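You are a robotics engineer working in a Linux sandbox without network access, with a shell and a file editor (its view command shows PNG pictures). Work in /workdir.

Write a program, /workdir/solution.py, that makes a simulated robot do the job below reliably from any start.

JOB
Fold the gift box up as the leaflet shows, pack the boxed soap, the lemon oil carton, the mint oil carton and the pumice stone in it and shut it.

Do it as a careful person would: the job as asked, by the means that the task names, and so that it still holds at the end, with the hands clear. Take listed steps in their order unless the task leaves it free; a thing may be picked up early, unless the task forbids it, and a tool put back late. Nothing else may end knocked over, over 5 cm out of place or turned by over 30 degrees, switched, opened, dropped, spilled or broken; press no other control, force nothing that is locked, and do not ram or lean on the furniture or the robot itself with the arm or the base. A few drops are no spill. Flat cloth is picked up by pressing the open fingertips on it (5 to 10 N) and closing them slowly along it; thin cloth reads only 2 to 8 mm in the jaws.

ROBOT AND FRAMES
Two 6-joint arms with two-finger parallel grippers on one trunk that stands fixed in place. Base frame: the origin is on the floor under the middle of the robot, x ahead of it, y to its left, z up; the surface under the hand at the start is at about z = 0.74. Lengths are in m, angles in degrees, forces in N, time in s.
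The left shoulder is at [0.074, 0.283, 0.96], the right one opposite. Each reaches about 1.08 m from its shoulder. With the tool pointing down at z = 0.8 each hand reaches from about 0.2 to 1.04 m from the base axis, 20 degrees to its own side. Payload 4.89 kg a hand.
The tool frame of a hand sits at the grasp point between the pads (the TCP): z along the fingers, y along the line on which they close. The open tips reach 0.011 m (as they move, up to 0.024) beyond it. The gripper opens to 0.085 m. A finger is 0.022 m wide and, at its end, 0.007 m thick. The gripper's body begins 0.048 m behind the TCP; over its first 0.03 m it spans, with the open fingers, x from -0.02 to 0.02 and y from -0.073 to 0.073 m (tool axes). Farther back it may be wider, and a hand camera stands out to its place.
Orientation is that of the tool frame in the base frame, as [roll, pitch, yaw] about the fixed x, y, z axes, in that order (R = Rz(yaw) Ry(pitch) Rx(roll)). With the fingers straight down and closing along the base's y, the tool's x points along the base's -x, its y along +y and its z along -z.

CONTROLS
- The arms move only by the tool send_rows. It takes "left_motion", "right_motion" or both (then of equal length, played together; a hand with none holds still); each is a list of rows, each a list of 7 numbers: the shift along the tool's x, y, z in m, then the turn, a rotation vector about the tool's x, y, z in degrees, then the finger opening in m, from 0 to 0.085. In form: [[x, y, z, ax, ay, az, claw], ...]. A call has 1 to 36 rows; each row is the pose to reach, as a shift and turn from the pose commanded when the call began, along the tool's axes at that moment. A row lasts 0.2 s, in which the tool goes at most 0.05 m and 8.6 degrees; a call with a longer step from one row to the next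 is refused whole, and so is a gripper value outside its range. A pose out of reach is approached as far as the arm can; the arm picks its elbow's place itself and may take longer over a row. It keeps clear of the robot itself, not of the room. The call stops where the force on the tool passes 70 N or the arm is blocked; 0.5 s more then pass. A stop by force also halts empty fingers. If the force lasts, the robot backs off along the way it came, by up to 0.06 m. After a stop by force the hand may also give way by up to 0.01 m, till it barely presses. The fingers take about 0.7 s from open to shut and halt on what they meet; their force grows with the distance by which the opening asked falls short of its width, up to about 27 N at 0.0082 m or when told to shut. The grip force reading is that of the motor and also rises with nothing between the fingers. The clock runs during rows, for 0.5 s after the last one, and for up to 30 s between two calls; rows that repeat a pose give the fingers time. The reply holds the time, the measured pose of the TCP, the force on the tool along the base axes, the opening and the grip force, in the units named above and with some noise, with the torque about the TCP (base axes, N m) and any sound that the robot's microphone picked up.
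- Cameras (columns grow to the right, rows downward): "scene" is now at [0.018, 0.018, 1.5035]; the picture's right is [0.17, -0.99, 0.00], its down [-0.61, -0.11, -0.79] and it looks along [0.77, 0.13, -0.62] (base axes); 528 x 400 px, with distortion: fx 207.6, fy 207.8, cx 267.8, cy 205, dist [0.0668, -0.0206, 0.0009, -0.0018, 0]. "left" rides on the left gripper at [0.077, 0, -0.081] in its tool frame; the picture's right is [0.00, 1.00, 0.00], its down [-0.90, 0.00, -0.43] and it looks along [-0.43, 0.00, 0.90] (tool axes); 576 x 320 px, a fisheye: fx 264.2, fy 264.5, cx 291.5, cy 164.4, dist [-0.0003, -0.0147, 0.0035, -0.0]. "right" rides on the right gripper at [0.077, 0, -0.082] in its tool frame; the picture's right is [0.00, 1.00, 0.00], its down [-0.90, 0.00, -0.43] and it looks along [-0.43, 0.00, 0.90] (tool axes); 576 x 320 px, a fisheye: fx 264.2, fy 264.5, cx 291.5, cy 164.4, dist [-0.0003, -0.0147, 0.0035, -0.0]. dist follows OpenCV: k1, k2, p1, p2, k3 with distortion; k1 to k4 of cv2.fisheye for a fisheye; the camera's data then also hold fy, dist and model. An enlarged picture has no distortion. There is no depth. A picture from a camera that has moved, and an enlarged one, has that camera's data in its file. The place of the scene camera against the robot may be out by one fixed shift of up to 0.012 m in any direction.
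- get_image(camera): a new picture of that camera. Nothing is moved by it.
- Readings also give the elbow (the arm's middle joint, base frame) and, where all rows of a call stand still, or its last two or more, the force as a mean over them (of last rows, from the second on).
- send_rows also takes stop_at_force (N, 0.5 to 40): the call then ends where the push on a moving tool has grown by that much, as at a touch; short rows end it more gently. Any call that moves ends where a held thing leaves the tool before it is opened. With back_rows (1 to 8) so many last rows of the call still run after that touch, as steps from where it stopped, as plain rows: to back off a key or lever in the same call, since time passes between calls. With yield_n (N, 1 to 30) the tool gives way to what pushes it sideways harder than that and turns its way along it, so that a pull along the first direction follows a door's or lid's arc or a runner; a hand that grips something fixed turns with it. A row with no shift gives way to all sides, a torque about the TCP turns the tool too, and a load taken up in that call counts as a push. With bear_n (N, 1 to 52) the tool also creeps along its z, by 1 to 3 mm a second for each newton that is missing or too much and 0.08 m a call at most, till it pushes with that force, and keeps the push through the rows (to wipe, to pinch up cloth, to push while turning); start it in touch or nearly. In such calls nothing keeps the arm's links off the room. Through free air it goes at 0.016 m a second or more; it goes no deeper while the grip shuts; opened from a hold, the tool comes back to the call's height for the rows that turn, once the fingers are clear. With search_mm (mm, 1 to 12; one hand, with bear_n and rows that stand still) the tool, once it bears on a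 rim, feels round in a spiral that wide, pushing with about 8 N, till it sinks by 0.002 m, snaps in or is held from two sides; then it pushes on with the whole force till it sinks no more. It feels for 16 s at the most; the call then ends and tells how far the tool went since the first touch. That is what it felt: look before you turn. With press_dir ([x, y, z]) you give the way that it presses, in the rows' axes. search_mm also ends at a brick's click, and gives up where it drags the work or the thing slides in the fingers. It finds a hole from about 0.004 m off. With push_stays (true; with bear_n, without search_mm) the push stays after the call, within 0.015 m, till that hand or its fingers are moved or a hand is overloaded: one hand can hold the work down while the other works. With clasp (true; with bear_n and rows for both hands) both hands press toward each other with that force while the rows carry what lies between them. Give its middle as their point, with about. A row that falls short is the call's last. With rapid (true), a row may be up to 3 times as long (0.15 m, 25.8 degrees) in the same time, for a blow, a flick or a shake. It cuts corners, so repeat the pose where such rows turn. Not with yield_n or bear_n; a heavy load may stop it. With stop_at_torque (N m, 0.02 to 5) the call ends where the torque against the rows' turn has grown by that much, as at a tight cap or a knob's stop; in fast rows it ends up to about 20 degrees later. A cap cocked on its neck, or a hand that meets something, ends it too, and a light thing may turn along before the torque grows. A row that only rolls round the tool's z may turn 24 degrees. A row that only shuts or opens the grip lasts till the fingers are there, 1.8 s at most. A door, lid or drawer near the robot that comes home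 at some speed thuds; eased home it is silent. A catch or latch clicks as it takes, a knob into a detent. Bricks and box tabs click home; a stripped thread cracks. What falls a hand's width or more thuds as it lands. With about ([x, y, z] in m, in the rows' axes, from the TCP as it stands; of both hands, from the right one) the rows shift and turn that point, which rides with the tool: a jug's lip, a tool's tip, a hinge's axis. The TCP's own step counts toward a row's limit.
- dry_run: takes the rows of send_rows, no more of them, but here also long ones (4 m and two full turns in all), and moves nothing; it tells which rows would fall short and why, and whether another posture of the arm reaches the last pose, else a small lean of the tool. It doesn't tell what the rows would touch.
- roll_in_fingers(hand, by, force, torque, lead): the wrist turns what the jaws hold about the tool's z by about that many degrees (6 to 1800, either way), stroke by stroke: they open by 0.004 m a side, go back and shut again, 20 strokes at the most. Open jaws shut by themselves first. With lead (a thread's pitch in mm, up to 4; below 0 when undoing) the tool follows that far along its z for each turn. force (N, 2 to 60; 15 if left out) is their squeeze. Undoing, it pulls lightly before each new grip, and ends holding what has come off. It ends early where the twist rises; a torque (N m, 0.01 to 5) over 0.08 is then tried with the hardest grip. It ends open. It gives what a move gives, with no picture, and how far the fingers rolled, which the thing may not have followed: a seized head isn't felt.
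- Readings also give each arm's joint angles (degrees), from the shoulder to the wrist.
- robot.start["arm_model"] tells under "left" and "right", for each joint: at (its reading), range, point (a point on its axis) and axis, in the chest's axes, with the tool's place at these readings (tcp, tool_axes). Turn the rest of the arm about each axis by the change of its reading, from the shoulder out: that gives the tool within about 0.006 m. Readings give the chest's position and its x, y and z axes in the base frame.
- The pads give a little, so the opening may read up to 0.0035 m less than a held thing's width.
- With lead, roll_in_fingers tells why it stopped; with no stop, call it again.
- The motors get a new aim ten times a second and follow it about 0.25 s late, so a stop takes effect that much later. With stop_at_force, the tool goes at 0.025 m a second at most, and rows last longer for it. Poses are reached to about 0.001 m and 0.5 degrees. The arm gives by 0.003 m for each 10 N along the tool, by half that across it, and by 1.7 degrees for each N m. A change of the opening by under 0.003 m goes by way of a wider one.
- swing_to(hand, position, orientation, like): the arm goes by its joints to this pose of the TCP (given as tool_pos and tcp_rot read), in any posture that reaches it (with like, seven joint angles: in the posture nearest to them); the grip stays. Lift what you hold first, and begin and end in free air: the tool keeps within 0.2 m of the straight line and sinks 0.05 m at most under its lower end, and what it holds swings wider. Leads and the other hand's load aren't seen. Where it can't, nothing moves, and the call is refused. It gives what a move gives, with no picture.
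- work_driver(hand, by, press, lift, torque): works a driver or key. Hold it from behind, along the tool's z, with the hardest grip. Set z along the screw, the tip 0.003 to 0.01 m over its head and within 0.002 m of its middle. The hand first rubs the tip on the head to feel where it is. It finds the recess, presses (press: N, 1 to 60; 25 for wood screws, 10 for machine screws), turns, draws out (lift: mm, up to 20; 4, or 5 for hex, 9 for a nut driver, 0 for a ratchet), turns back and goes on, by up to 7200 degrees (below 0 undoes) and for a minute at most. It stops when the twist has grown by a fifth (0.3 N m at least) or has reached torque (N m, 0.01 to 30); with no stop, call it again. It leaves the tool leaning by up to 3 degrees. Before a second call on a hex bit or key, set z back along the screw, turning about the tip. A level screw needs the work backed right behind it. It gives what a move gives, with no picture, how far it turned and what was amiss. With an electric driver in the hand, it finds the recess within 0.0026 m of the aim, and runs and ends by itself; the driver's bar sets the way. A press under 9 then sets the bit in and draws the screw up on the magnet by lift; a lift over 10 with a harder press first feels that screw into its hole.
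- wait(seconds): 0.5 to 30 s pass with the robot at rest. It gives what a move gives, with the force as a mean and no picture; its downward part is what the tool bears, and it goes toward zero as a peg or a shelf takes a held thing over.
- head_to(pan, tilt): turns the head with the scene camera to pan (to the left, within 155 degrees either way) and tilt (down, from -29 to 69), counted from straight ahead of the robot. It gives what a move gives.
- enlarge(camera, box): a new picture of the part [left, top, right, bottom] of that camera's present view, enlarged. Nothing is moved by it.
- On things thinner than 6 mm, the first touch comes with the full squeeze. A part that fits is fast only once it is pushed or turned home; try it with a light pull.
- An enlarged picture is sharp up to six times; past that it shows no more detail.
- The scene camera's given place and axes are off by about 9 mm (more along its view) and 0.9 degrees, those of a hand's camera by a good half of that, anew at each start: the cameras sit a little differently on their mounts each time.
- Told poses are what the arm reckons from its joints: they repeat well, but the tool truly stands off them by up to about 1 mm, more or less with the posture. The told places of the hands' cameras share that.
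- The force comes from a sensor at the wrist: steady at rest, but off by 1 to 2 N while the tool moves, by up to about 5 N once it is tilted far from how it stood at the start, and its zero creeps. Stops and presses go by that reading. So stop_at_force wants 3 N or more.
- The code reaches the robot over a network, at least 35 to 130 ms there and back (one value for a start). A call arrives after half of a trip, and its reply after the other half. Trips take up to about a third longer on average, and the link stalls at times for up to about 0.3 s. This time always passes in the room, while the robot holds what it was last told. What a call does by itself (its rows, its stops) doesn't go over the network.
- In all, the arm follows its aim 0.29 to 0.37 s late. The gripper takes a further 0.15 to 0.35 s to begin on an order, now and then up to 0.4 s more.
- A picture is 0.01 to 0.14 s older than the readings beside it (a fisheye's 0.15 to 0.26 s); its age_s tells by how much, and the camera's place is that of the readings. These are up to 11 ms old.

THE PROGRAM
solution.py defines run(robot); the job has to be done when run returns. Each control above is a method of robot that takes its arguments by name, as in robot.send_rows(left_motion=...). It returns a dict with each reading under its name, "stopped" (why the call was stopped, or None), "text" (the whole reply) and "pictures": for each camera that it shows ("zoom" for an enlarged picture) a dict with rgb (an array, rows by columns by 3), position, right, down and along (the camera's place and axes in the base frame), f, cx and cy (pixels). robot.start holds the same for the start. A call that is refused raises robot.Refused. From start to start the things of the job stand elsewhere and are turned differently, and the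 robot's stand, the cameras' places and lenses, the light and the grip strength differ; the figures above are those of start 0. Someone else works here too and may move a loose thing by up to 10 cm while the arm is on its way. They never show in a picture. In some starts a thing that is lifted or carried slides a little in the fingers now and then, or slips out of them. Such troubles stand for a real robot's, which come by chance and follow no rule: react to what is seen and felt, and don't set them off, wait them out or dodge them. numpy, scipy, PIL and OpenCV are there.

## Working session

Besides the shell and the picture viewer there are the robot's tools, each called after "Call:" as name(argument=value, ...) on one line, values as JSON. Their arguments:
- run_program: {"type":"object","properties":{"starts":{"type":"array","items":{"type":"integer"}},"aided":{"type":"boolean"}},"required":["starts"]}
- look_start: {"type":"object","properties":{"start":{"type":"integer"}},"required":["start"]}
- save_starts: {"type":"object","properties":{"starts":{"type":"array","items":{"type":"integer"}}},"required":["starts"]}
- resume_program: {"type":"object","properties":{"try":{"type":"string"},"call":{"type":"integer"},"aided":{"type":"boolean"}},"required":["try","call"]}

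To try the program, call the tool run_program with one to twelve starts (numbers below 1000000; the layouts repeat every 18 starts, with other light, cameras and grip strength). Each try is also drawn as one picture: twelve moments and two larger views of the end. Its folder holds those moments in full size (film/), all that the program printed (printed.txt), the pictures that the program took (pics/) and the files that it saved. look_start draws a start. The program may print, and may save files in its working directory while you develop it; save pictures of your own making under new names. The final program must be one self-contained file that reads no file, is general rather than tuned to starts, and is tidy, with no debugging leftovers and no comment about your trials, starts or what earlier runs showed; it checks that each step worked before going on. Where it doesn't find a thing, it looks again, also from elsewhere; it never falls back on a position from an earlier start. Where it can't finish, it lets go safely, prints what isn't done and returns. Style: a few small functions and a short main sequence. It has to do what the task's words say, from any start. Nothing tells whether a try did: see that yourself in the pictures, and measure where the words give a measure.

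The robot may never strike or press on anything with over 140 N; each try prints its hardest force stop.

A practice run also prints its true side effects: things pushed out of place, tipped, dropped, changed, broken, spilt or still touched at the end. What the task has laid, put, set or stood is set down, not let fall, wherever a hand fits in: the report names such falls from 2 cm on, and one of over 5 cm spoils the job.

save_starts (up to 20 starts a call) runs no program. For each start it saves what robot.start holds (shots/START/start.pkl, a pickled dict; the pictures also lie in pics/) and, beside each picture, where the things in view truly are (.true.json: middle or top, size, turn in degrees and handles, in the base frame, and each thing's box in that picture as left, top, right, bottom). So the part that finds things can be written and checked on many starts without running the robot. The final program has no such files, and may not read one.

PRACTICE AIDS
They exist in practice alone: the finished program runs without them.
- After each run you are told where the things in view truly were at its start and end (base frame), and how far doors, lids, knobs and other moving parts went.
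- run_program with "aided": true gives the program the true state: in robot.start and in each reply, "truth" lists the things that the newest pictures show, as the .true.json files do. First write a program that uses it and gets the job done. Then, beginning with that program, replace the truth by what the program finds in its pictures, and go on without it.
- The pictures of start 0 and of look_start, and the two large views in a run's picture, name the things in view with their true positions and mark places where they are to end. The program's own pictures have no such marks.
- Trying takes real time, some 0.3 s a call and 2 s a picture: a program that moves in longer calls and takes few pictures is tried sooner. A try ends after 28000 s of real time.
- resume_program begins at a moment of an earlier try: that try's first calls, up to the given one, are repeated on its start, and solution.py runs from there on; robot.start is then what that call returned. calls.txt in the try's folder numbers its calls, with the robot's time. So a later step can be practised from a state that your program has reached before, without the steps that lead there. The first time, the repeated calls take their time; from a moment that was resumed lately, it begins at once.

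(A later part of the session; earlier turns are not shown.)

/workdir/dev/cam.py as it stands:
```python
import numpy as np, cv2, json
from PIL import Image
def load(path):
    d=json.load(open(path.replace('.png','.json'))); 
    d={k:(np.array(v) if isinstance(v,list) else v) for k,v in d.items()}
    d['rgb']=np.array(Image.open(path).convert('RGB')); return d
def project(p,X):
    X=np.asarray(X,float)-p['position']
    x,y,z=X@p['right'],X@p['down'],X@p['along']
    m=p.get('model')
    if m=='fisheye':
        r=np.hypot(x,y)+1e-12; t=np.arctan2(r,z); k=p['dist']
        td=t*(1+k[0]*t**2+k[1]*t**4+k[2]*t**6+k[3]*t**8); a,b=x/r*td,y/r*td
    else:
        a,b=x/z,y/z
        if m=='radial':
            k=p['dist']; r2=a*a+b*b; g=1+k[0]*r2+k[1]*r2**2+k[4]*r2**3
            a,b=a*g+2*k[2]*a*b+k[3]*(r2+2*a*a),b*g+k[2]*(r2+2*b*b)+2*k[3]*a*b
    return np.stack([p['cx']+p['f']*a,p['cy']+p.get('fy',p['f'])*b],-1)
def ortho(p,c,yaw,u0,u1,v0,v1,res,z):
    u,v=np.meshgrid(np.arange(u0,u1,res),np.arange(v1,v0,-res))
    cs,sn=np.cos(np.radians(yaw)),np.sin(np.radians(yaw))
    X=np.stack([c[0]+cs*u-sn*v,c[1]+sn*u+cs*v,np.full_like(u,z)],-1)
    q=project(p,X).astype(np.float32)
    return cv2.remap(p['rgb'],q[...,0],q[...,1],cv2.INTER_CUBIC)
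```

Call:
run_program(starts=[13], aided=true)

```text
start 13: the program ran to its end; ended at 72 s after 41 calls; force stops 0; side effects: none; picture: runs/007_start13/film.png
truly, at the start (base frame, m): gift box middle [0.739, 0.205, 0.741], turned -79.0 degrees; boxed soap middle [0.951, -0.003, 0.762], turned -88.0 degrees; gift box inside top [0.74, 0.205, 0.743], turned -79.0 degrees; lemon oil carton middle [0.837, 0.001, 0.764], turned -8.0 degrees; mint oil carton middle [0.833, -0.094, 0.764], turned 3.0 degrees; pumice stone middle [0.948, -0.113, 0.76], turned -12.0 degrees; gift box inner wall middle [0.599, 0.178, 0.741], turned to -0.0 degrees (shut 90.0, open 0.0); gift box wall top middle [0.623, 0.183, 0.741], turned to -0.0 degrees (shut 90.0, open 0.0); gift box left front ear middle [0.624, 0.298, 0.741], turned to -0.0 degrees (shut 90.0, open 0.0); goods board middle [0.89, -0.051, 0.744], turned -92.0 degrees; gift box front wall middle [0.647, 0.187, 0.741], turned to -0.0 degrees (shut 90.0, open 0.0); gift box right front ear middle [0.666, 0.076, 0.741], turned to -0.0 degrees (shut 90.0, open 0.0); gift box right side middle [0.76, 0.094, 0.741], turned to 0.0 degrees (shut 90.0, open 0.0); gift box left side middle [0.717, 0.316, 0.741], turned to 0.0 degrees (shut 90.0, open 0.0); gift box right back ear middle [0.851, 0.111, 0.741], turned to 0.0 degrees (shut 90.0, open 0.0)
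truly, at the end (base frame, m): gift box middle [0.739, 0.205, 0.741], turned -79.0 degrees; boxed soap middle [0.951, -0.003, 0.762], turned -88.0 degrees; gift box inside top [0.74, 0.205, 0.743], turned -79.0 degrees; lemon oil carton middle [0.837, 0.001, 0.764], turned -8.0 degrees; mint oil carton middle [0.833, -0.094, 0.764], turned 3.0 degrees; gift box right front ear middle [0.666, 0.076, 0.741], turned to -0.0 degrees (shut 90.0, open 0.0); gift box right side middle [0.76, 0.094, 0.741], turned to 0.0 degrees (shut 90.0, open 0.0); goods board middle [0.89, -0.051, 0.744], turned -92.0 degrees; gift box inner wall middle [0.599, 0.178, 0.741], turned to -0.0 degrees (shut 90.0, open 0.0); gift box wall top middle [0.623, 0.183, 0.741], turned to -0.0 degrees (shut 90.0, open 0.0); gift box front wall middle [0.647, 0.187, 0.741], turned to -0.0 degrees (shut 90.0, open 0.0); gift box left front ear middle [0.624, 0.298, 0.741], turned to -0.0 degrees (shut 90.0, open 0.0); gift box right back ear middle [0.851, 0.111, 0.741], turned to 0.0 degrees (shut 90.0, open 0.0); gift box left side middle [0.717, 0.316, 0.741], turned to 0.0 degrees (shut 90.0, open 0.0); gift box left back ear middle [0.808, 0.333, 0.741], turned to 0.0 degrees (shut 90.0, open 0.0); gift box back wall middle [0.83, 0.222, 0.741], turned to -0.0 degrees (shut 90.0, open 0.0)
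truly, parts that move: gift box inner wall turns from 90 (shut) to 0 (open) degrees: -0 at the start, -0 to -0 on the way, -0 at the end; gift box wall top turns from 90 (shut) to 0 (open) degrees: -0 at the start, -0 to -0 on the way, -0 at the end; gift box left front ear turns from 90 (shut) to 0 (open) degrees: -0 at the start, -0 to -0 on the way, -0 at the end; gift box front wall turns from 90 (shut) to 0 (open) degrees: -0 at the start, -0 to -0 on the way, -0 at the end; gift box right front ear turns from 90 (shut) to 0 (open) degrees: -0 at the start, -0 to -0 on the way, -0 at the end; gift box right side turns from 90 (shut) to 0 (open) degrees: 0 at the start, 0 to 0 on the way, 0 at the end; gift box left side turns from 90 (shut) to 0 (open) degrees: 0 at the start, 0 to 0 on the way, 0 at the end; gift box right back ear turns from 90 (shut) to 0 (open) degrees: 0 at the start, 0 to 0 on the way, 0 at the end
t: 10.0
left_tool_pos: [0.6198, 0.1435, 1.0256]
left_tcp_rot: [-0.1, -64.6, 90.2]
left_ft_force: [1.1, 3.0, -1.1]
left_ft_torque: [0.06, -0.08, -0.15]
left_width: 0.0853
left_finger_force: 0.1
left_joint angles: [-7.9, 54.5, 0.0, 76.4, -33.1, 26.5, -72.3]
left_elbow: [0.4041, 0.461, 1.207]
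right_tool_pos: [0.6199, -0.1, 0.95]
right_tcp_rot: [180.0, 0.0, -180.0]
right_ft_force: [-0.3, -0.9, -0.4]
right_ft_torque: [0.11, -0.03, 0.02]
right_width: 0.0
right_finger_force: 23.7
right_joint angles: [17.7, 23.8, 0.0, 89.7, 113.5, 90.0, 17.8]
right_elbow: [0.2209, -0.3611, 1.349]
left joints allow a turn about the tool's z of: [100.0, -240.0]
chest position: [0.0001, -0.0001, 0.9601]
chest axes: [[1.0, 0.0, 0.0], [0.0, 1.0, 0.0], [0.0, 0.0, 1.0]]
head pan, tilt: [2.4, 43.5]
0 stopped in row 7 (right hand): the force on the tool changed by as much as was asked; the commanded pose now lies on the row's line, as far along as the tool got [0.6203, -0.0996, 0.764] [-0.4, 0.2, 0.7] 0.0
[0.6203, -0.0997, 0.764] [0.1, 0.6, 0.2]
0.02 stopped in row 7 (right hand): the force on the tool changed by as much as was asked; the commanded pose now lies on the row's line, as far along as the tool got [0.6199, -0.1007, 0.7642] [-1.2, -0.2, 0.2] 0.0201
[0.6199, -0.1007, 0.7642] [-1.4, -0.4, -0.8]
0.04 stopped in row 7 (right hand): the force on the tool changed by as much as was asked; the commanded pose now lies on the row's line, as far along as the tool got [0.6198, -0.0994, 0.7625] [-1.6, -0.8, 0.4] 0.0401
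[0.6198, -0.0994, 0.7626] [-1.5, -0.9, 0.3]
0.06 stopped in row 8 (right hand): the force on the tool changed by as much as was asked; the commanded pose now lies on the row's line, as far along as the tool got [0.6202, -0.1003, 0.759] [-1.4, -0.7, 0.1] 0.0598
[0.6202, -0.1003, 0.759] [-1.5, -1.1, 0.0]
0.085 stopped in row 10 (right hand): the force on the tool changed by as much as was asked; the commanded pose now lies on the row's line, as far along as the tool got [0.62, -0.1003, 0.7511] [-1.4, -1.0, 1.0] 0.0853
[0.6199, -0.1002, 0.7511] [-0.9, -1.1, 0.0]
```

```bash
cd /workdir; ls runs/007_start13/pics/*zoom.png; python3 -c "
import sys,glob; sys.path.insert(0,'dev')
from cam import *
W=Image.new('RGB',(4*440,640))
for i,f in enumerate(sorted(glob.glob('runs/007_start13/pics/*zoom.png'))):
    p=load(f)
    a,b=np.meshgrid(np.arange(-.11,.11,.0005),np.arange(.28,-.04,-.0005))
    X=np.stack([.62+a,np.full_like(a,-.1),.95+b],-1)
    q=project(p,X).astype(np.float32)
    o=cv2.remap(p['rgb'],q[...,0],q[...,1],cv2.INTER_CUBIC)
    o=(255*(o/255.)**.6).astype(np.uint8)
    for u in range(-100,110,20): cv2.line(o,(int((u+110)*2),0),(int((u+110)*2),640),(255,255,0) if u==0 else (255,128,128)); cv2.putText(o,str(u),(int((u+110)*2),12),0,.35,(255,255,255))
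    for v in range(-20,280,20): cv2.line(o,(0,int((280-v)*2)),(440,int((280-v)*2)),(255,255,0) if v==0 else (255,128,128)); cv2.putText(o,str(v),(0,int((280-v)*2)),0,.35,(255,255,255))
    W.paste(Image.fromarray(o),(440*i,0))
W.save('dev/o.png')
"
```

```text
runs/007_start13/pics/007_zoom.png
runs/007_start13/pics/011_zoom.png
runs/007_start13/pics/015_zoom.png
runs/007_start13/pics/018_zoom.png
```

View /workdir/dev/o.png

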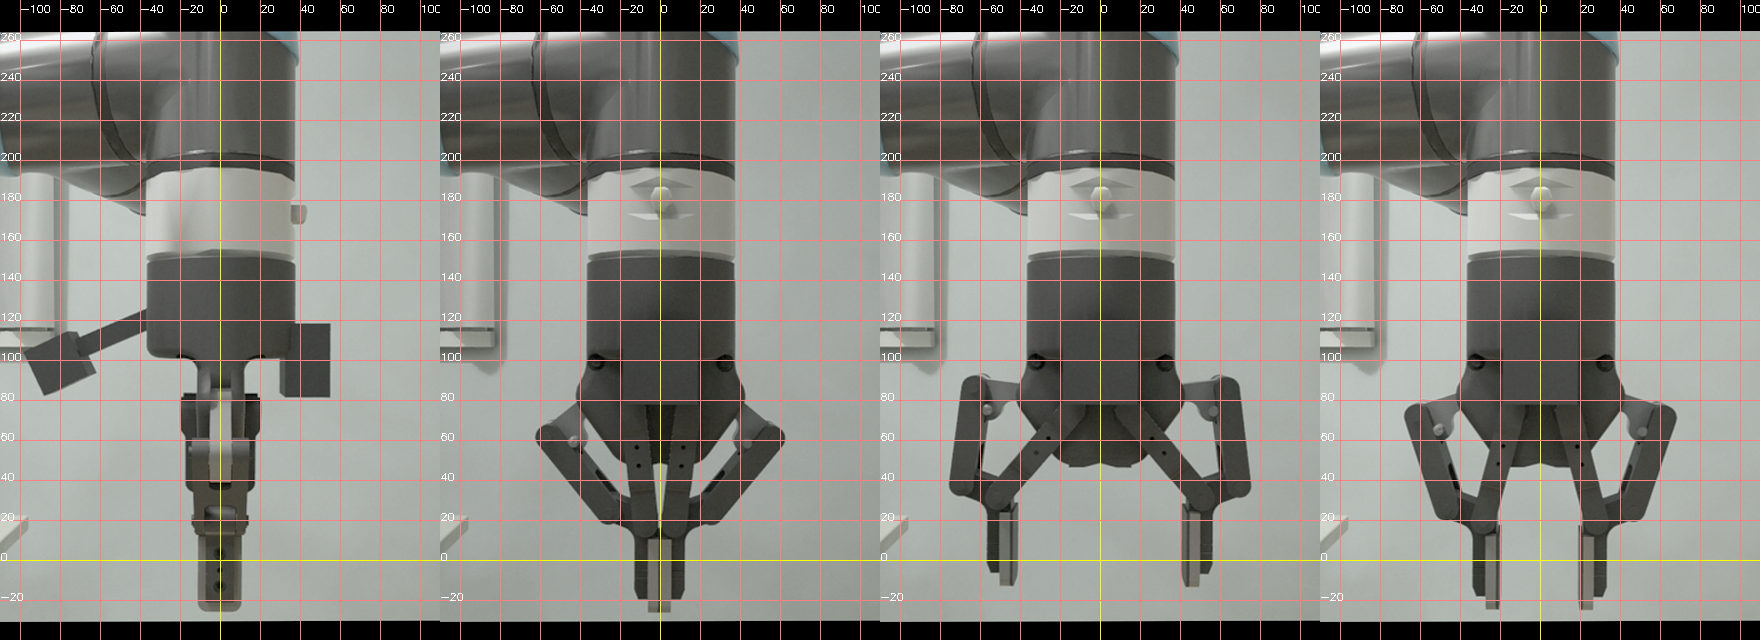

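```bash
cd /workdir; cat > dev/lib1.py <<'E'
import numpy as np, cv2, json, pickle
from scipy.spatial.transform import Rotation as Rot
L,Rr='left','right'
def rpy(r): return Rot.from_euler('xyz', r, degrees=True).as_matrix()
def rot(axis,deg):
    a=np.array(axis,float); return Rot.from_rotvec(a/np.linalg.norm(a)*np.radians(deg)).as_matrix()
def down(yaw,lean=0,to=0):
    """tool x along yaw; body leaning by lean toward direction to"""
    c,s=np.cos(np.radians(yaw)),np.sin(np.radians(yaw))
    return rot([-np.sin(np.radians(to)),np.cos(np.radians(to)),0],lean)@np.array([[c,s,0],[s,-c,0],[0,0,-1.]])
def ext(w): return np.interp(w,[0,20,40,60,85],[24.2,24.2,22.6,19.1,11.2])
cosd=lambda a:np.cos(np.radians(a)); sind=lambda a:np.sin(np.radians(a))
class Arms:
    """mm, poses of the finger tips in the frame (O,B)"""
    def __init__(s,robot):
        s.robot=robot; s.r=robot.start; s.O=np.zeros(3); s.B=np.eye(3); s.p={}; s.R={}; s.w={}
        for h in (L,Rr): s.sync(h); s.w[h]=min(85,s.r[h+'_width']*1000)
    def sync(s,h): s.p[h]=np.array(s.r[h+'_tool_pos'])*1000; s.R[h]=rpy(s.r[h+'_tcp_rot'])
    def frame(s,x,y,yaw,z=740): s.O=np.array([x,y,z]); s.B=rot([0,0,1],yaw)
    def tip(s,h,meas=False):
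        p,R=(np.array(s.r[h+'_tool_pos'])*1000,rpy(s.r[h+'_tcp_rot'])) if meas else (s.p[h],s.R[h])
        return s.B.T@(p+R[:,2]*ext(s.w[h])-s.O),s.B.T@R,s.w[h]
    def force(s,h): return s.B.T@np.array(s.r[h+'_ft_force'])
    def run(s,paths,v=30,va=8,**k):
        """paths: hand -> list of (tip,R,w), same length"""
        cur={h:s.tip(h) for h in paths}; rows={h:[] for h in paths}
        for i in range(len(next(iter(paths.values())))):
            seg={};n=1
            for h in paths:
                q=list(paths[h][i])+[None,None]; p0,R0,w0=cur[h]
                p1=p0 if q[0] is None else np.array(q[0],float); R1=R0 if q[1] is None else q[1]; w1=w0 if q[2] is None else q[2]
                rv=Rot.from_matrix(R0.T@R1).as_rotvec(); seg[h]=(p0,p1,R0,rv,w0,w1); cur[h]=(p1,R1,w1)
                n=max(n,int(np.ceil(max(np.linalg.norm(p1-p0)/v,np.degrees(np.linalg.norm(rv))/va)-1e-6)))
            for h,(p0,p1,R0,rv,w0,w1) in seg.items():
                for j in range(1,n+1):
                    R=s.B@R0@Rot.from_rotvec(rv*j/n).as_matrix(); w=w0+(w1-w0)*j/n
                    rows[h].append((s.O+s.B@(p0+(p1-p0)*j/n)-R[:,2]*ext(w),R,w))
        N=len(rows[h])
        for a in range(0,N,36):
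            m={h+'_motion':[[float(x) for x in list(s.R[h].T@(q-s.p[h])/1000)+list(Rot.from_matrix(s.R[h].T@Q).as_rotvec(degrees=True))+[min(.085,max(0,w/1000))]] for q,Q,w in rows[h][a:a+36]] for h in rows}
            s.r=s.robot.send_rows(**m,**k)
            for h in rows: s.p[h],s.R[h],s.w[h]=rows[h][a:a+36][-1]
            if s.r['stopped'] or 'bear_n' in k:
                for h in rows: s.p[h]=np.array(s.r[h+'_tool_pos'])*1000
                if s.r['stopped']:
                    if 'as was asked' not in s.r['stopped']: print('STOP',s.r['stopped'])
                    for h in rows: s.sync(h)
                    break
        extra=[l for l in s.r['text'].split('\n') if not l.startswith(('t:','left_','right_','chest','head','left joints','right joints','truth','stopped in'))]
        if extra: print('  >>',extra)
        return s.r
    def go(s,h,p=None,R=None,w=None,**k): return s.run({h:[(p,R,w)]},**k)
    def wait(s,t=.5): s.r=s.robot.wait(seconds=t); return s.r
    def zoom(s,p=(0,0,20),half=150):
        P=s.robot.start['pictures']['scene'] if 'scene' in s.robot.start['pictures'] else None
        if P is None:
            if not hasattr(s,'P'): s.P=s.robot.get_image(camera='scene')['pictures']['scene']
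            P=s.P
        X=(s.O+s.B@np.array(p,float))/1000-P['position']; z=X@P['along']; a,b=X@P['right']/z,X@P['down']/z
        g=1+P['dist'][0]*(a*a+b*b); x,y=P['cx']+P['f']*a*g,P['cy']+P['f']*b*g; d=half/1000*P['f']/z
        s.robot.enlarge(camera='scene',box=[int(x-d*1.3),int(y-d),int(x+d*1.3),int(y+d)])
    def T(s):
        s.TT=getattr(s,'TT',{})
        for t in s.r.get('truth',[]): s.TT[t['name']]=t
        return {t['name']:t for t in s.r.get('truth',[])}
    def boxframe(s):
        b=s.T()['gift box']; s.frame(b['centre'][0]*1000,b['centre'][1]*1000,b['yaw'])
    def show(s,tag,*hs):
        T=s.T(); ab=lambda n:''.join(x[0] for x in n.split()[2:]).upper()+('d' if n.endswith('lid') else '')
        o=tag+' '+' '.join(f"{ab(n)}={T[n]['now']:.0f}" for n in sorted(T) if 'now' in T[n] and abs(T[n]['now'])>.5)
        if 'gift box' in T:
            b=T['gift box']; d=s.B.T@(np.array(b['centre'])*1000-s.O); o+=f" | box {d[0]:.0f},{d[1]:.0f},{d[2]:.0f} y{b['yaw']:.0f} t{b['tilt']}"
        for h in hs: o+=f" | {h[0]} {np.round(s.tip(h,True)[0],1)} F{np.round(s.force(h),1)}"
        print(o)
E
cat > dev/sheet.py <<'E'
import sys,glob,os
from PIL import Image,ImageDraw
d=sys.argv[1] if len(sys.argv)>1 and sys.argv[1]!='-' else max(glob.glob('runs/*'),key=os.path.getmtime)
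sc=float(sys.argv[2]) if len(sys.argv)>2 else .75
f=[x for x in sorted(glob.glob(d+'/pics/*.png')) if not os.path.basename(x).startswith('000') and not x.endswith('scene.png')]
if len(sys.argv)>3: f=eval('f['+sys.argv[3]+']')
w,h=int(528*sc),int(400*sc); nc=min(len(f),max(1,1600//w))
W=Image.new('RGB',(w*nc,h*((len(f)+nc-1)//nc)))
for i,x in enumerate(f):
    m=Image.open(x); m.thumbnail((w,h)); ImageDraw.Draw(m).text((3,3),os.path.basename(x)[:-4],fill='yellow'); W.paste(m,(w*(i%nc),h*(i//nc)))
W.save('dev/o.png'); print(d,len(f))
E
cat dev/lib1.py > solution.py; cat >> solution.py <<'E'
def run(robot):
    A=Arms(robot); A.boxframe()
    A.run({Rr:[((30,0,150),down(-90,20,0),0)],L:[((-145,0,150),down(-90),0)]})
    A.run({Rr:[((30,0,12),)],L:[((-145,0,12),)]})
    A.go(Rr,(30,0,0),stop_at_force=4,v=3); A.show('touchR',Rr)
    p=A.tip(Rr)[0]; A.go(Rr,p-[0,0,2.5]); A.show('press',Rr)
    A.go(L,(-145,0,-3),stop_at_force=3,v=3); A.show('touchL',L)
    z=A.tip(L)[0][2]+.3
    A.go(L,(-145,0,z)); A.go(L,(-135,0,z),stop_at_force=3,v=1); A.show('edge',L,Rr); A.zoom()
    e=A.tip(L)[0][0]
    for a in (3,6,10,20,30,45):
        A.go(L,(e+1+43.5*(1-cosd(a)),0,z+43.5*sind(a)),v=2); A.show(f'a{a}',L,Rr)
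    A.zoom()
    A.go(L,(-160,0,30),v=5); A.wait(1); A.show('rel',L,Rr)
E
```

```text
(no output)
```

Call:
run_program(starts=[13], aided=true)

```text
start 13: the program ran to its end; ended at 26 s after 17 calls; force stops 0; side effects: bath box is still touched; picture: runs/008_start13/film.png
truly, at the start (base frame, m): gift box middle [0.739, 0.205, 0.741], turned -79.0 degrees; boxed soap middle [0.951, -0.003, 0.762], turned -88.0 degrees; gift box inside top [0.74, 0.205, 0.743], turned -79.0 degrees; lemon oil carton middle [0.837, 0.001, 0.764], turned -8.0 degrees; mint oil carton middle [0.833, -0.094, 0.764], turned 3.0 degrees; pumice stone middle [0.948, -0.113, 0.76], turned -12.0 degrees; gift box inner wall middle [0.599, 0.178, 0.741], turned to -0.0 degrees (shut 90.0, open 0.0); gift box wall top middle [0.623, 0.183, 0.741], turned to -0.0 degrees (shut 90.0, open 0.0); gift box left front ear middle [0.624, 0.298, 0.741], turned to -0.0 degrees (shut 90.0, open 0.0); goods board middle [0.89, -0.051, 0.744], turned -92.0 degrees; gift box front wall middle [0.647, 0.187, 0.741], turned to -0.0 degrees (shut 90.0, open 0.0); gift box right front ear middle [0.666, 0.076, 0.741], turned to -0.0 degrees (shut 90.0, open 0.0); gift box right side middle [0.76, 0.094, 0.741], turned to 0.0 degrees (shut 90.0, open 0.0); gift box left side middle [0.717, 0.316, 0.741], turned to 0.0 degrees (shut 90.0, open 0.0); gift box right back ear middle [0.851, 0.111, 0.741], turned to 0.0 degrees (shut 90.0, open 0.0)
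truly, at the end (base frame, m): gift box middle [0.739, 0.203, 0.742], turned -79.0 degrees; boxed soap middle [0.951, -0.003, 0.762], turned -88.0 degrees; gift box inside top [0.741, 0.203, 0.743], turned -79.0 degrees; lemon oil carton middle [0.837, 0.001, 0.764], turned -8.0 degrees; mint oil carton middle [0.833, -0.094, 0.764], turned 3.0 degrees; gift box left side middle [0.717, 0.314, 0.742], turned to -0.0 degrees (shut 90.0, open 0.0); gift box right side middle [0.761, 0.092, 0.742], turned to 0.0 degrees (shut 90.0, open 0.0); gift box back wall middle [0.831, 0.221, 0.742], turned to -0.0 degrees (shut 90.0, open 0.0); gift box front wall middle [0.648, 0.185, 0.742], turned to 0.0 degrees (shut 90.0, open 0.0); gift box left back ear middle [0.808, 0.331, 0.742], turned to 0.0 degrees (shut 90.0, open 0.0); gift box left front ear middle [0.624, 0.295, 0.742], turned to 0.0 degrees (shut 90.0, open 0.0); gift box right back ear middle [0.852, 0.11, 0.742], turned to 0.0 degrees (shut 90.0, open 0.0); gift box right front ear middle [0.667, 0.073, 0.742], turned to 0.0 degrees (shut 90.0, open 0.0); gift box wall top middle [0.623, 0.18, 0.742], turned to -0.0 degrees (shut 90.0, open 0.0); gift box inner wall middle [0.599, 0.175, 0.742], turned to -0.0 degrees (shut 90.0, open 0.0); gift box lid middle [0.917, 0.238, 0.742], turned to 0.0 degrees (shut 90.0, open 0.0)
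truly, parts that move: gift box inner wall turns from 90 (shut) to 0 (open) degrees: -0 at the start, -0 to -0 on the way, -0 at the end; gift box wall top turns from 90 (shut) to 0 (open) degrees: -0 at the start, -0 to -0 on the way, -0 at the end; gift box left front ear turns from 90 (shut) to 0 (open) degrees: -0 at the start, -0 to -0 on the way, 0 at the end; gift box front wall turns from 90 (shut) to 0 (open) degrees: -0 at the start, -0 to -0 on the way, 0 at the end; gift box right front ear turns from 90 (shut) to 0 (open) degrees: -0 at the start, -0 to -0 on the way, 0 at the end; gift box right side turns from 90 (shut) to 0 (open) degrees: 0 at the start, 0 to 0 on the way, 0 at the end; gift box left side turns from 90 (shut) to 0 (open) degrees: 0 at the start, 0 to 0 on the way, -0 at the end; gift box right back ear turns from 90 (shut) to 0 (open) degrees: 0 at the start, 0 to 0 on the way, 0 at the end
touchR  | box 0,0,1 y-79 t0 | r [30.   0.2  4.1] F[1.9 0.3 0.8]
press  | box 0,0,1 y-79 t0 | r [30.   0.2  3.7] F[ 2.5 -0.9  4.7]
touchL  | box 0,0,1 y-79 t0 | l [-145.    -0.5   -0.4] F[-0.   0.3  0.5]
edge  | box 2,-0,2 y-79 t0 | l [-138.4    0.3    0.4] F[-0.3  0.5 -0.3] | r [30.3  0.1  4.2] F[ 2.2  0.5 -0.2]
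a3  | box 2,-0,2 y-79 t0 | l [-137.7    0.3    2.1] F[-0.2  0.5 -0.2] | r [30.3  0.1  4.3] F[ 2.   0.3 -0.6]
a6  | box 2,-0,2 y-79 t0 | l [-137.7    0.4    4.3] F[ 0.1  0.4 -0.5] | r [30.3  0.1  4.3] F[ 2.   0.1 -0.7]
a10  | box 2,-0,2 y-79 t0 | l [-137.5    0.4    7.3] F[-0.3 -0.3 -0.2] | r [30.3  0.1  4.3] F[ 2.2  0.2 -0.8]
a20  | box 2,-0,2 y-79 t0 | l [-1.356e+02 -1.000e-01  1.430e+01] F[-0.5 -0.  -0.7] | r [30.3  0.1  4.3] F[ 2.  -0.6 -1.2]
a30  | box 2,-0,2 y-79 t0 | l [-1.324e+02  1.000e-01  2.150e+01] F[-0.4  0.3 -0.3] | r [30.3  0.1  4.3] F[ 1.5 -0.5 -0.8]
a45  | box 2,-0,2 y-79 t0 | l [-125.2    0.2   30.9] F[-0.4  0.2 -0.3] | r [30.3  0.1  4.2] F[ 1.7 -0.7 -0.2]
rel  | box 2,-0,2 y-79 t0 | l [-160.3    0.4   29.5] F[ 0.4  0.4 -0.1] | r [30.3  0.1  4.3] F[ 1.7 -1.  -0.6]
```

```bash
cd /workdir; cat >> dev/lib1.py <<'E'
    def hold(s,h,n=12,rows=5):
        d=s.R[h].T@np.array([0,0,-1.])
        return s.run({h:[(None,)]*rows},bear_n=n,push_stays=True,press_dir=[float(x) for x in d])
E
cat dev/lib1.py > solution.py; cat >> solution.py <<'E'
def run(robot):
    A=Arms(robot); A.boxframe()
    A.run({Rr:[((30,0,150),down(-90,20,0),0)],L:[((-147,0,150),down(-90),0)]})
    A.run({Rr:[((30,0,8),)],L:[((-147,0,12),)]})
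    A.hold(Rr,15); A.show('press',Rr)
    A.go(L,(-147,0,-3),stop_at_force=3,v=3); A.show('touchL',L,Rr)
    z=A.tip(L)[0][2]+.5
    A.go(L,(-147,0,z)); A.go(L,(-135,0,z),stop_at_force=3,v=1); A.show('edge',L,Rr); A.zoom()
    e=A.tip(L)[0][0]
    A.go(L,(e+1.5,0,z)); A.show('push',L,Rr)
    for a in (3,6,10,20,30,45):
        A.go(L,(e+1.5+43.5*(1-cosd(a)),0,z+43.5*sind(a)),v=2); A.show(f'a{a}',L,Rr)
    A.zoom()
    A.go(L,(-160,0,30),v=5); A.wait(1); A.show('rel',L,Rr)
E
```

```text
(no output)
```

Call:
run_program(starts=[13], aided=true)

```text
start 13: the program ran to its end; ended at 26 s after 17 calls; force stops 0; side effects: bath box is still touched; picture: runs/009_start13/film.png
truly, at the start (base frame, m): gift box middle [0.739, 0.205, 0.741], turned -79.0 degrees; boxed soap middle [0.951, -0.003, 0.762], turned -88.0 degrees; gift box inside top [0.74, 0.205, 0.743], turned -79.0 degrees; lemon oil carton middle [0.837, 0.001, 0.764], turned -8.0 degrees; mint oil carton middle [0.833, -0.094, 0.764], turned 3.0 degrees; pumice stone middle [0.948, -0.113, 0.76], turned -12.0 degrees; gift box inner wall middle [0.599, 0.178, 0.741], turned to -0.0 degrees (shut 90.0, open 0.0); gift box wall top middle [0.623, 0.183, 0.741], turned to -0.0 degrees (shut 90.0, open 0.0); gift box left front ear middle [0.624, 0.298, 0.741], turned to -0.0 degrees (shut 90.0, open 0.0); goods board middle [0.89, -0.051, 0.744], turned -92.0 degrees; gift box front wall middle [0.647, 0.187, 0.741], turned to -0.0 degrees (shut 90.0, open 0.0); gift box right front ear middle [0.666, 0.076, 0.741], turned to -0.0 degrees (shut 90.0, open 0.0); gift box right side middle [0.76, 0.094, 0.741], turned to 0.0 degrees (shut 90.0, open 0.0); gift box left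 side middle [0.717, 0.316, 0.741], turned to 0.0 degrees (shut 90.0, open 0.0); gift box right back ear middle [0.851, 0.111, 0.741], turned to 0.0 degrees (shut 90.0, open 0.0)
truly, at the end (base frame, m): gift box middle [0.739, 0.205, 0.741], turned -79.0 degrees; boxed soap middle [0.951, -0.003, 0.762], turned -88.0 degrees; gift box inside top [0.741, 0.205, 0.743], turned -79.0 degrees; lemon oil carton middle [0.837, 0.001, 0.764], turned -8.0 degrees; mint oil carton middle [0.833, -0.094, 0.764], turned 3.0 degrees; gift box left side middle [0.718, 0.316, 0.742], turned to 0.5 degrees (shut 90.0, open 0.0); gift box right side middle [0.76, 0.094, 0.741], turned to 0.0 degrees (shut 90.0, open 0.0); gift box back wall middle [0.831, 0.223, 0.741], turned to 0.0 degrees (shut 90.0, open 0.0); gift box front wall middle [0.647, 0.187, 0.741], turned to 0.0 degrees (shut 90.0, open 0.0); gift box left back ear middle [0.809, 0.333, 0.742], turned to 0.0 degrees (shut 90.0, open 0.0); gift box left front ear middle [0.624, 0.298, 0.742], turned to -0.0 degrees (shut 90.0, open 0.0); gift box right back ear middle [0.851, 0.112, 0.741], turned to 0.0 degrees (shut 90.0, open 0.0); gift box right front ear middle [0.667, 0.076, 0.742], turned to 0.0 degrees (shut 90.0, open 0.0); gift box wall top middle [0.623, 0.183, 0.742], turned to -0.0 degrees (shut 90.0, open 0.0); gift box inner wall middle [0.599, 0.178, 0.742], turned to -0.0 degrees (shut 90.0, open 0.0); gift box lid middle [0.917, 0.239, 0.742], turned to -0.0 degrees (shut 90.0, open 0.0)
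truly, parts that move: gift box inner wall turns from 90 (shut) to 0 (open) degrees: -0 at the start, -0 to -0 on the way, -0 at the end; gift box wall top turns from 90 (shut) to 0 (open) degrees: -0 at the start, -0 to -0 on the way, -0 at the end; gift box left front ear turns from 90 (shut) to 0 (open) degrees: -0 at the start, -0 to -0 on the way, -0 at the end; gift box front wall turns from 90 (shut) to 0 (open) degrees: -0 at the start, -0 to -0 on the way, 0 at the end; gift box right front ear turns from 90 (shut) to 0 (open) degrees: -0 at the start, -0 to -0 on the way, 0 at the end; gift box right side turns from 90 (shut) to 0 (open) degrees: 0 at the start, 0 to 0 on the way, 0 at the end; gift box left side turns from 90 (shut) to 0 (open) degrees: 0 at the start, 0 to 5.9 on the way, 0.5 at the end; gift box right back ear turns from 90 (shut) to 0 (open) degrees: 0 at the start, 0 to 0 on the way, 0 at the end
press  | box 0,0,1 y-79 t0 | r [30.3 -0.2  3.1] F[ 3.3 -5.3 15.5]
touchL  | box 0,0,1 y-79 t0 | l [-146.9   -0.9    0. ] F[-0.   0.4 -0.1] | r [30.3 -0.2  3.1] F[ 3.9 -5.  15.6]
edge  | box 0,0,1 y-79 t0 | l [-140.2    0.9    0.4] F[-2.1  1.  -0.9] | r [30.3 -0.1  3.1] F[ 3.9 -4.6 15.6]
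push LS=1 | box 0,0,1 y-79 t0 | l [-139.8    0.7    0.8] F[-5.2  1.7 -0.6] | r [30.4  0.   3.1] F[ 3.9 -4.5 15.3]
a3 LS=4 | box 0,0,1 y-79 t0 | l [-140.     0.6    2.6] F[-3.5  1.9 -1.5] | r [30.4  0.1  3.1] F[ 4.2 -4.5 15.6]
a6 LS=6 | box 0,0,1 y-79 t0 | l [-139.4   -0.     4.8] F[-3.7  1.8 -1.1] | r [30.4  0.1  3.1] F[ 3.7 -4.  14.6]
a10  | box 0,0,1 y-79 t0 | l [-138.1    0.     7.7] F[-0.4  0.2 -0.2] | r [30.4  0.2  3.1] F[ 4.  -4.2 15.3]
a20  | box 0,0,1 y-79 t0 | l [-135.6   -0.6   15.2] F[-0.3  0.3 -0.6] | r [30.3  0.2  3.1] F[ 3.8 -4.7 15.1]
a30  | box 0,0,1 y-79 t0 | l [-1.332e+02  1.000e-01  2.270e+01] F[-0.4  0.3 -0.3] | r [30.3  0.2  3.1] F[ 3.8 -4.  14.5]
a45  | box 0,0,1 y-79 t0 | l [-126.    -0.4   30.9] F[0.  0.6 0. ] | r [30.3  0.3  3.1] F[ 3.8 -4.6 14.8]
rel  | box 0,0,1 y-79 t0 | l [-159.9   -0.3   29.8] F[0.4 0.2 0. ] | r [30.3  0.3  3.1] F[ 3.8 -4.7 14.8]
```

```bash
cd /workdir; cat dev/lib1.py > solution.py; cat >> solution.py <<'E'
def run(robot):
    A=Arms(robot); A.boxframe()
    A.run({Rr:[((30,0,150),down(-90,20,0),0)],L:[((-147,0,150),down(-90),0)]})
    A.run({Rr:[((30,0,8),)],L:[((-147,0,12),)]})
    A.hold(Rr,20); A.show('press',Rr)
    A.go(L,(-147,0,-3),stop_at_force=3,v=3); A.show('touchL',L,Rr)
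    z=A.tip(L)[0][2]
    A.go(L,(-135,0,z),stop_at_force=3,v=1); A.show('edge',L,Rr)
    e=A.tip(L)[0][0]
    A.go(L,(e+3,0,z)); A.show('push',L,Rr)
    A.run({L:[((e+3+a/15+43.5*(1-cosd(a)),0,z+43.5*sind(a)),) for a in (4,8,12,16,20,25,30)]}); A.show('30',L,Rr); A.zoom()
    A.go(L,(-125,0,20),v=3); A.show('x',L,Rr)
    for u,h in [(-115,22),(-105,22),(-98,25),(-90,25),(-80,25),(-70,25),(-62,22)]:
        A.go(L,(u,0,h),v=5); A.wait(.6); A.show(f'u{u}',L)
        if u in(-98,-70): A.zoom()
        A.go(L,(-150,0,h),v=10); A.wait(.6); A.show('   rel',L)
        A.go(L,(-150,0,5))
    A.wait(20); A.show('20s')
E
```

```text
(no output)
```

Call:
run_program(starts=[13], aided=true)

```text
start 13: the program ran to its end; ended at 97 s after 47 calls; force stops 0; side effects: bath box is still touched; picture: runs/010_start13/film.png
truly, at the start (base frame, m): gift box middle [0.739, 0.205, 0.741], turned -79.0 degrees; boxed soap middle [0.951, -0.003, 0.762], turned -88.0 degrees; gift box inside top [0.74, 0.205, 0.743], turned -79.0 degrees; lemon oil carton middle [0.837, 0.001, 0.764], turned -8.0 degrees; mint oil carton middle [0.833, -0.094, 0.764], turned 3.0 degrees; pumice stone middle [0.948, -0.113, 0.76], turned -12.0 degrees; gift box inner wall middle [0.599, 0.178, 0.741], turned to -0.0 degrees (shut 90.0, open 0.0); gift box wall top middle [0.623, 0.183, 0.741], turned to -0.0 degrees (shut 90.0, open 0.0); gift box left front ear middle [0.624, 0.298, 0.741], turned to -0.0 degrees (shut 90.0, open 0.0); goods board middle [0.89, -0.051, 0.744], turned -92.0 degrees; gift box front wall middle [0.647, 0.187, 0.741], turned to -0.0 degrees (shut 90.0, open 0.0); gift box right front ear middle [0.666, 0.076, 0.741], turned to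 -0.0 degrees (shut 90.0, open 0.0); gift box right side middle [0.76, 0.094, 0.741], turned to 0.0 degrees (shut 90.0, open 0.0); gift box left side middle [0.717, 0.316, 0.741], turned to 0.0 degrees (shut 90.0, open 0.0); gift box right back ear middle [0.851, 0.111, 0.741], turned to 0.0 degrees (shut 90.0, open 0.0)
truly, at the end (base frame, m): gift box middle [0.74, 0.205, 0.741], turned -79.0 degrees; boxed soap middle [0.951, -0.003, 0.762], turned -88.0 degrees; gift box inside top [0.742, 0.206, 0.743], turned -79.0 degrees; lemon oil carton middle [0.837, 0.001, 0.764], turned -8.0 degrees; mint oil carton middle [0.833, -0.094, 0.764], turned 3.0 degrees; gift box left side middle [0.718, 0.317, 0.742], turned to 0.0 degrees (shut 90.0, open 0.0); gift box right side middle [0.761, 0.094, 0.742], turned to 0.1 degrees (shut 90.0, open 0.0); gift box back wall middle [0.831, 0.223, 0.741], turned to 0.1 degrees (shut 90.0, open 0.0); gift box front wall middle [0.648, 0.188, 0.741], turned to 0.0 degrees (shut 90.0, open 0.0); gift box left back ear middle [0.809, 0.334, 0.742], turned to 0.0 degrees (shut 90.0, open 0.0); gift box left front ear middle [0.625, 0.298, 0.742], turned to -0.0 degrees (shut 90.0, open 0.0); gift box right back ear middle [0.852, 0.112, 0.742], turned to 0.1 degrees (shut 90.0, open 0.0); gift box right front ear middle [0.668, 0.077, 0.742], turned to 0.0 degrees (shut 90.0, open 0.0); gift box wall top middle [0.624, 0.183, 0.742], turned to -0.0 degrees (shut 90.0, open 0.0); gift box inner wall middle [0.6, 0.179, 0.742], turned to -0.0 degrees (shut 90.0, open 0.0); gift box lid middle [0.918, 0.24, 0.742], turned to -0.1 degrees (shut 90.0, open 0.0)
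truly, parts that move: gift box inner wall turns from 90 (shut) to 0 (open) degrees: -0 at the start, -0 to -0 on the way, -0 at the end; gift box wall top turns from 90 (shut) to 0 (open) degrees: -0 at the start, -0 to -0 on the way, -0 at the end; gift box left front ear turns from 90 (shut) to 0 (open) degrees: -0 at the start, -0 to -0 on the way, -0 at the end; gift box front wall turns from 90 (shut) to 0 (open) degrees: -0 at the start, -0 to -0 on the way, 0 at the end; gift box right front ear turns from 90 (shut) to 0 (open) degrees: -0 at the start, -0 to -0 on the way, 0 at the end; gift box right side turns from 90 (shut) to 0 (open) degrees: 0 at the start, 0 to 0.1 on the way, 0.1 at the end; gift box left side turns from 90 (shut) to 0 (open) degrees: 0 at the start, 0 to 0 on the way, 0 at the end; gift box right back ear turns from 90 (shut) to 0 (open) degrees: 0 at the start, 0 to 0.1 on the way, 0.1 at the end
press  | box 0,0,1 y-79 t0 | r [29.8  0.2  2.9] F[ 4.6 -6.9 20.3]
touchL  | box 0,0,1 y-79 t0 | l [-146.5   -0.4   -0.2] F[-0.7 -0.9  1.7] | r [29.7  0.3  2.9] F[ 4.6 -6.6 20. ]
edge  | box 0,0,1 y-79 t0 | l [-144.    -1.    -0.2] F[0.6 0.7 1.3] | r [29.7  0.3  2.9] F[ 4.7 -6.4 19.7]
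push  | box 0,0,1 y-79 t0 | l [-141.9    0.5    0. ] F[-1.  -0.1  1.2] | r [29.7  0.4  2.9] F[ 4.8 -6.1 20.1]
30  | box 0,0,1 y-79 t0 | l [-134.     0.2   21.1] F[-0.   0.3 -0.3] | r [29.6  0.6  2.9] F[ 4.6 -5.7 20. ]
x  | box 0,0,1 y-79 t0 | l [-125.8    0.5   20.1] F[-0.3  0.4 -0.4] | r [29.6  0.6  2.9] F[ 4.5 -5.7 19.5]
u-115  | box 0,0,1 y-79 t0 | l [-116.1    0.7   21.8] F[-0.4  0.1  0.4]
   rel  | box 0,0,1 y-79 t0 | l [-150.5    0.3   21.7] F[ 0.2  0.4 -0.3]
u-105  | box 0,0,1 y-79 t0 | l [-105.9    0.5   22.2] F[-0.5  0.1 -0.5]
   rel  | box 0,0,1 y-79 t0 | l [-150.3    0.4   21.7] F[ 0.1  0.6 -0.3]
u-98  | box 0,0,1 y-79 t0 | l [-98.7   0.6  25.3] F[-0.7  0.2  0.2]
   rel  | box 0,0,1 y-79 t0 | l [-150.5   -0.3   24.7] F[-0.2  0.1 -0.1]
u-90  | box 0,0,1 y-79 t0 | l [-90.8   0.1  24.8] F[-0.5  0.3 -0.6]
   rel  | box 0,1,1 y-79 t0 | l [-150.8    0.9   24.8] F[-0.1  0.   0.2]
u-80  | box 0,1,1 y-79 t0 | l [-80.6   0.7  25. ] F[-0.2  0.   0. ]
   rel  | box 0,1,1 y-79 t0 | l [-1.509e+02  1.000e-01  2.490e+01] F[-0.4  0.7 -0.2]
u-70  | box 0,1,1 y-79 t0 | l [-70.9   0.6  25. ] F[-0.3  0.5 -0.1]
   rel  | box 0,1,1 y-79 t0 | l [-150.     0.5   24.9] F[ 0.2  0.3 -0.4]
u-62  | box 0,1,1 y-79 t0 | l [-62.8  -0.   21.8] F[-0.2 -0.1 -0.1]
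   rel  | box 0,1,1 y-79 t0 | l [-1.505e+02  1.000e-01  2.160e+01] F[0.5 0.1 0. ]
20s  | box 0,1,1 y-79 t0
```

```bash
cd /workdir; sed -i 's/z=A.tip(L)\[0\]\[2\]$/z=A.tip(L)[0][2]+.6; A.go(L,(-147,0,z))/' solution.py; sed -i 's/o+=f" | {h\[0\]} {np.round(s.tip(h,True)\[0\],1)} F{np.round(s.force(h),1)}"/o+=" | %s %.1f,%.1f,%.1f F %.1f,%.1f,%.1f"%(h[0],*s.tip(h,True)[0],*s.force(h))/' solution.py dev/lib1.py; grep -n "z=A" solution.py
```

```text
84:    z=A.tip(L)[0][2]+.6; A.go(L,(-147,0,z))
```

Call:
run_program(starts=[13], aided=true)

```text
start 13: the program ran to its end; ended at 99 s after 48 calls; force stops 0; side effects: bath box is still touched; picture: runs/011_start13/film.png
truly, at the start (base frame, m): gift box middle [0.739, 0.205, 0.741], turned -79.0 degrees; boxed soap middle [0.951, -0.003, 0.762], turned -88.0 degrees; gift box inside top [0.74, 0.205, 0.743], turned -79.0 degrees; lemon oil carton middle [0.837, 0.001, 0.764], turned -8.0 degrees; mint oil carton middle [0.833, -0.094, 0.764], turned 3.0 degrees; pumice stone middle [0.948, -0.113, 0.76], turned -12.0 degrees; gift box inner wall middle [0.599, 0.178, 0.741], turned to -0.0 degrees (shut 90.0, open 0.0); gift box wall top middle [0.623, 0.183, 0.741], turned to -0.0 degrees (shut 90.0, open 0.0); gift box left front ear middle [0.624, 0.298, 0.741], turned to -0.0 degrees (shut 90.0, open 0.0); goods board middle [0.89, -0.051, 0.744], turned -92.0 degrees; gift box front wall middle [0.647, 0.187, 0.741], turned to -0.0 degrees (shut 90.0, open 0.0); gift box right front ear middle [0.666, 0.076, 0.741], turned to -0.0 degrees (shut 90.0, open 0.0); gift box right side middle [0.76, 0.094, 0.741], turned to 0.0 degrees (shut 90.0, open 0.0); gift box left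 side middle [0.717, 0.316, 0.741], turned to 0.0 degrees (shut 90.0, open 0.0); gift box right back ear middle [0.851, 0.111, 0.741], turned to 0.0 degrees (shut 90.0, open 0.0)
truly, at the end (base frame, m): gift box middle [0.74, 0.205, 0.741], turned -79.0 degrees; boxed soap middle [0.951, -0.003, 0.762], turned -88.0 degrees; gift box inside top [0.742, 0.206, 0.743], turned -79.0 degrees; lemon oil carton middle [0.837, 0.001, 0.764], turned -8.0 degrees; mint oil carton middle [0.833, -0.094, 0.764], turned 3.0 degrees; gift box left side middle [0.719, 0.316, 0.742], turned to 0.0 degrees (shut 90.0, open 0.0); gift box right side middle [0.761, 0.094, 0.742], turned to 0.1 degrees (shut 90.0, open 0.0); gift box back wall middle [0.832, 0.223, 0.741], turned to 0.1 degrees (shut 90.0, open 0.0); gift box front wall middle [0.649, 0.188, 0.741], turned to 0.0 degrees (shut 90.0, open 0.0); gift box left back ear middle [0.81, 0.334, 0.742], turned to 0.0 degrees (shut 90.0, open 0.0); gift box left front ear middle [0.625, 0.298, 0.742], turned to -0.0 degrees (shut 90.0, open 0.0); gift box right back ear middle [0.852, 0.112, 0.742], turned to 0.1 degrees (shut 90.0, open 0.0); gift box right front ear middle [0.668, 0.076, 0.742], turned to 0.0 degrees (shut 90.0, open 0.0); gift box wall top middle [0.624, 0.183, 0.742], turned to -0.0 degrees (shut 90.0, open 0.0); gift box inner wall middle [0.6, 0.178, 0.742], turned to -0.0 degrees (shut 90.0, open 0.0); gift box lid middle [0.918, 0.239, 0.742], turned to -0.1 degrees (shut 90.0, open 0.0)
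truly, parts that move: gift box inner wall turns from 90 (shut) to 0 (open) degrees: -0 at the start, -0 to -0 on the way, -0 at the end; gift box wall top turns from 90 (shut) to 0 (open) degrees: -0 at the start, -0 to -0 on the way, -0 at the end; gift box left front ear turns from 90 (shut) to 0 (open) degrees: -0 at the start, -0 to -0 on the way, -0 at the end; gift box front wall turns from 90 (shut) to 0 (open) degrees: -0 at the start, -0 to -0 on the way, 0 at the end; gift box right front ear turns from 90 (shut) to 0 (open) degrees: -0 at the start, -0 to -0 on the way, 0 at the end; gift box right side turns from 90 (shut) to 0 (open) degrees: 0 at the start, 0 to 0.1 on the way, 0.1 at the end; gift box left side turns from 90 (shut) to 0 (open) degrees: 0 at the start, 0 to 0.3 on the way, 0 at the end; gift box right back ear turns from 90 (shut) to 0 (open) degrees: 0 at the start, 0 to 0.1 on the way, 0.1 at the end
press  | box 0,0,1 y-79 t0 | r 30.3,-0.3,2.9 F 3.8,-6.5,18.8
touchL  | box 0,0,1 y-79 t0 | l -146.6,-0.9,-0.3 F -0.3,1.2,1.5 | r 30.2,-0.1,2.9 F 4.4,-6.2,19.1
edge  | box 0,0,1 y-79 t0 | l -140.3,0.3,0.0 F -2.1,0.9,0.1 | r 30.2,-0.0,2.9 F 4.4,-5.6,19.3
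push  | box 0,0,1 y-79 t0 | l -139.6,0.4,0.3 F -7.3,0.4,-0.3 | r 30.3,0.1,2.9 F 4.4,-5.3,18.7
30  | box 0,0,1 y-79 t0 | l -129.5,-0.1,22.7 F -0.2,-0.1,-0.4 | r 30.6,0.6,2.7 F 4.5,-7.0,20.7
x  | box 0,0,1 y-79 t0 | l -125.2,0.1,20.5 F -0.3,0.1,-0.1 | r 30.6,0.7,2.7 F 4.4,-6.7,20.1
u-115  | box 0,1,1 y-79 t0 | l -114.7,-0.0,22.2 F -0.6,0.4,-0.1
   rel  | box 0,1,1 y-79 t0 | l -149.8,0.1,21.8 F 0.3,0.3,0.1
u-105  | box 0,1,1 y-79 t0 | l -104.7,0.3,21.7 F -0.6,0.1,-0.3
   rel  | box 0,1,1 y-79 t0 | l -149.7,0.4,21.7 F -0.3,0.3,0.0
u-98  | box 0,1,1 y-79 t0 | l -97.1,0.2,24.8 F -0.6,0.2,-0.3
   rel  | box 0,1,1 y-79 t0 | l -149.7,0.3,25.0 F -0.1,0.0,-0.3
u-90  | box 0,1,1 y-79 t0 | l -89.9,0.5,24.6 F -0.5,0.1,-0.1
   rel  | box 0,1,1 y-79 t0 | l -149.6,0.1,25.2 F 0.1,0.2,-0.3
u-80  | box 0,1,1 y-79 t0 | l -79.7,0.7,25.3 F -0.5,0.5,-0.3
   rel  | box 0,1,1 y-79 t0 | l -149.2,0.8,24.6 F -0.1,0.2,-0.1
u-70  | box 0,1,1 y-79 t0 | l -69.3,0.8,24.9 F -0.5,0.1,-0.1
   rel  | box 0,1,1 y-79 t0 | l -149.7,0.3,24.9 F 0.1,-0.1,-0.1
u-62  | box 0,1,1 y-79 t0 | l -61.8,0.4,22.2 F -0.2,0.0,0.1
   rel  | box 0,1,1 y-79 t0 | l -149.6,0.3,21.9 F 0.3,0.0,-0.2
20s  | box 0,1,1 y-79 t0
```

```bash
cd /workdir; cat dev/lib1.py > solution.py; cat >> solution.py <<'E'
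def run(robot):
    A=Arms(robot); A.boxframe()
    A.run({Rr:[((30,0,150),down(-90,20,0),0)],L:[((-147,0,150),down(-90),0)]})
    A.run({Rr:[((30,0,8),)],L:[((-150,0,12),)]})
    A.hold(Rr,20); A.show('press',Rr)
    for name,R,w,off in [('x',down(180),0,11),('y',down(-90),0,6.5),('in',down(-90,6,180),60,30)]:
        u0=-135-off-5 if name!='in' else -135+off-5
        A.go(L,(u0,0,25),R,w); A.wait(1); A.go(L,(u0,0,8))
        A.go(L,(u0,0,-3),stop_at_force=3,v=3); A.show(name+' touch',L)
        z=A.tip(L)[0][2]+.6; A.go(L,(u0,0,z))
        A.go(L,(u0+12,0,z),stop_at_force=3,v=1); A.show('edge',L)
        e=A.tip(L)[0][0]
        for d in (.5,1.5,3):
            A.go(L,(e+d,0,z)); A.show(f' push{d}',L)
            for a in (2,5,9):
                A.go(L,(e+d+43.5*(1-cosd(a)),0,z+43.5*sind(a)),v=1); A.show(f'   a{a}',L)
            A.go(L,(u0,0,z+7),v=3); A.go(L,(u0,0,z)); A.show('   rel')
    A.go(L,(-100,0,30),down(-90),0); A.go(L,(-100,0,6))
    A.hold(L,5); A.show('fr',L)
    for i in range(2):
        A.run({L:[((A.tip(L)[0]+[0,j,0]),) for j in range(1,9)]},bear_n=5); A.show('fr',L)
E
```

```text
(no output)
```

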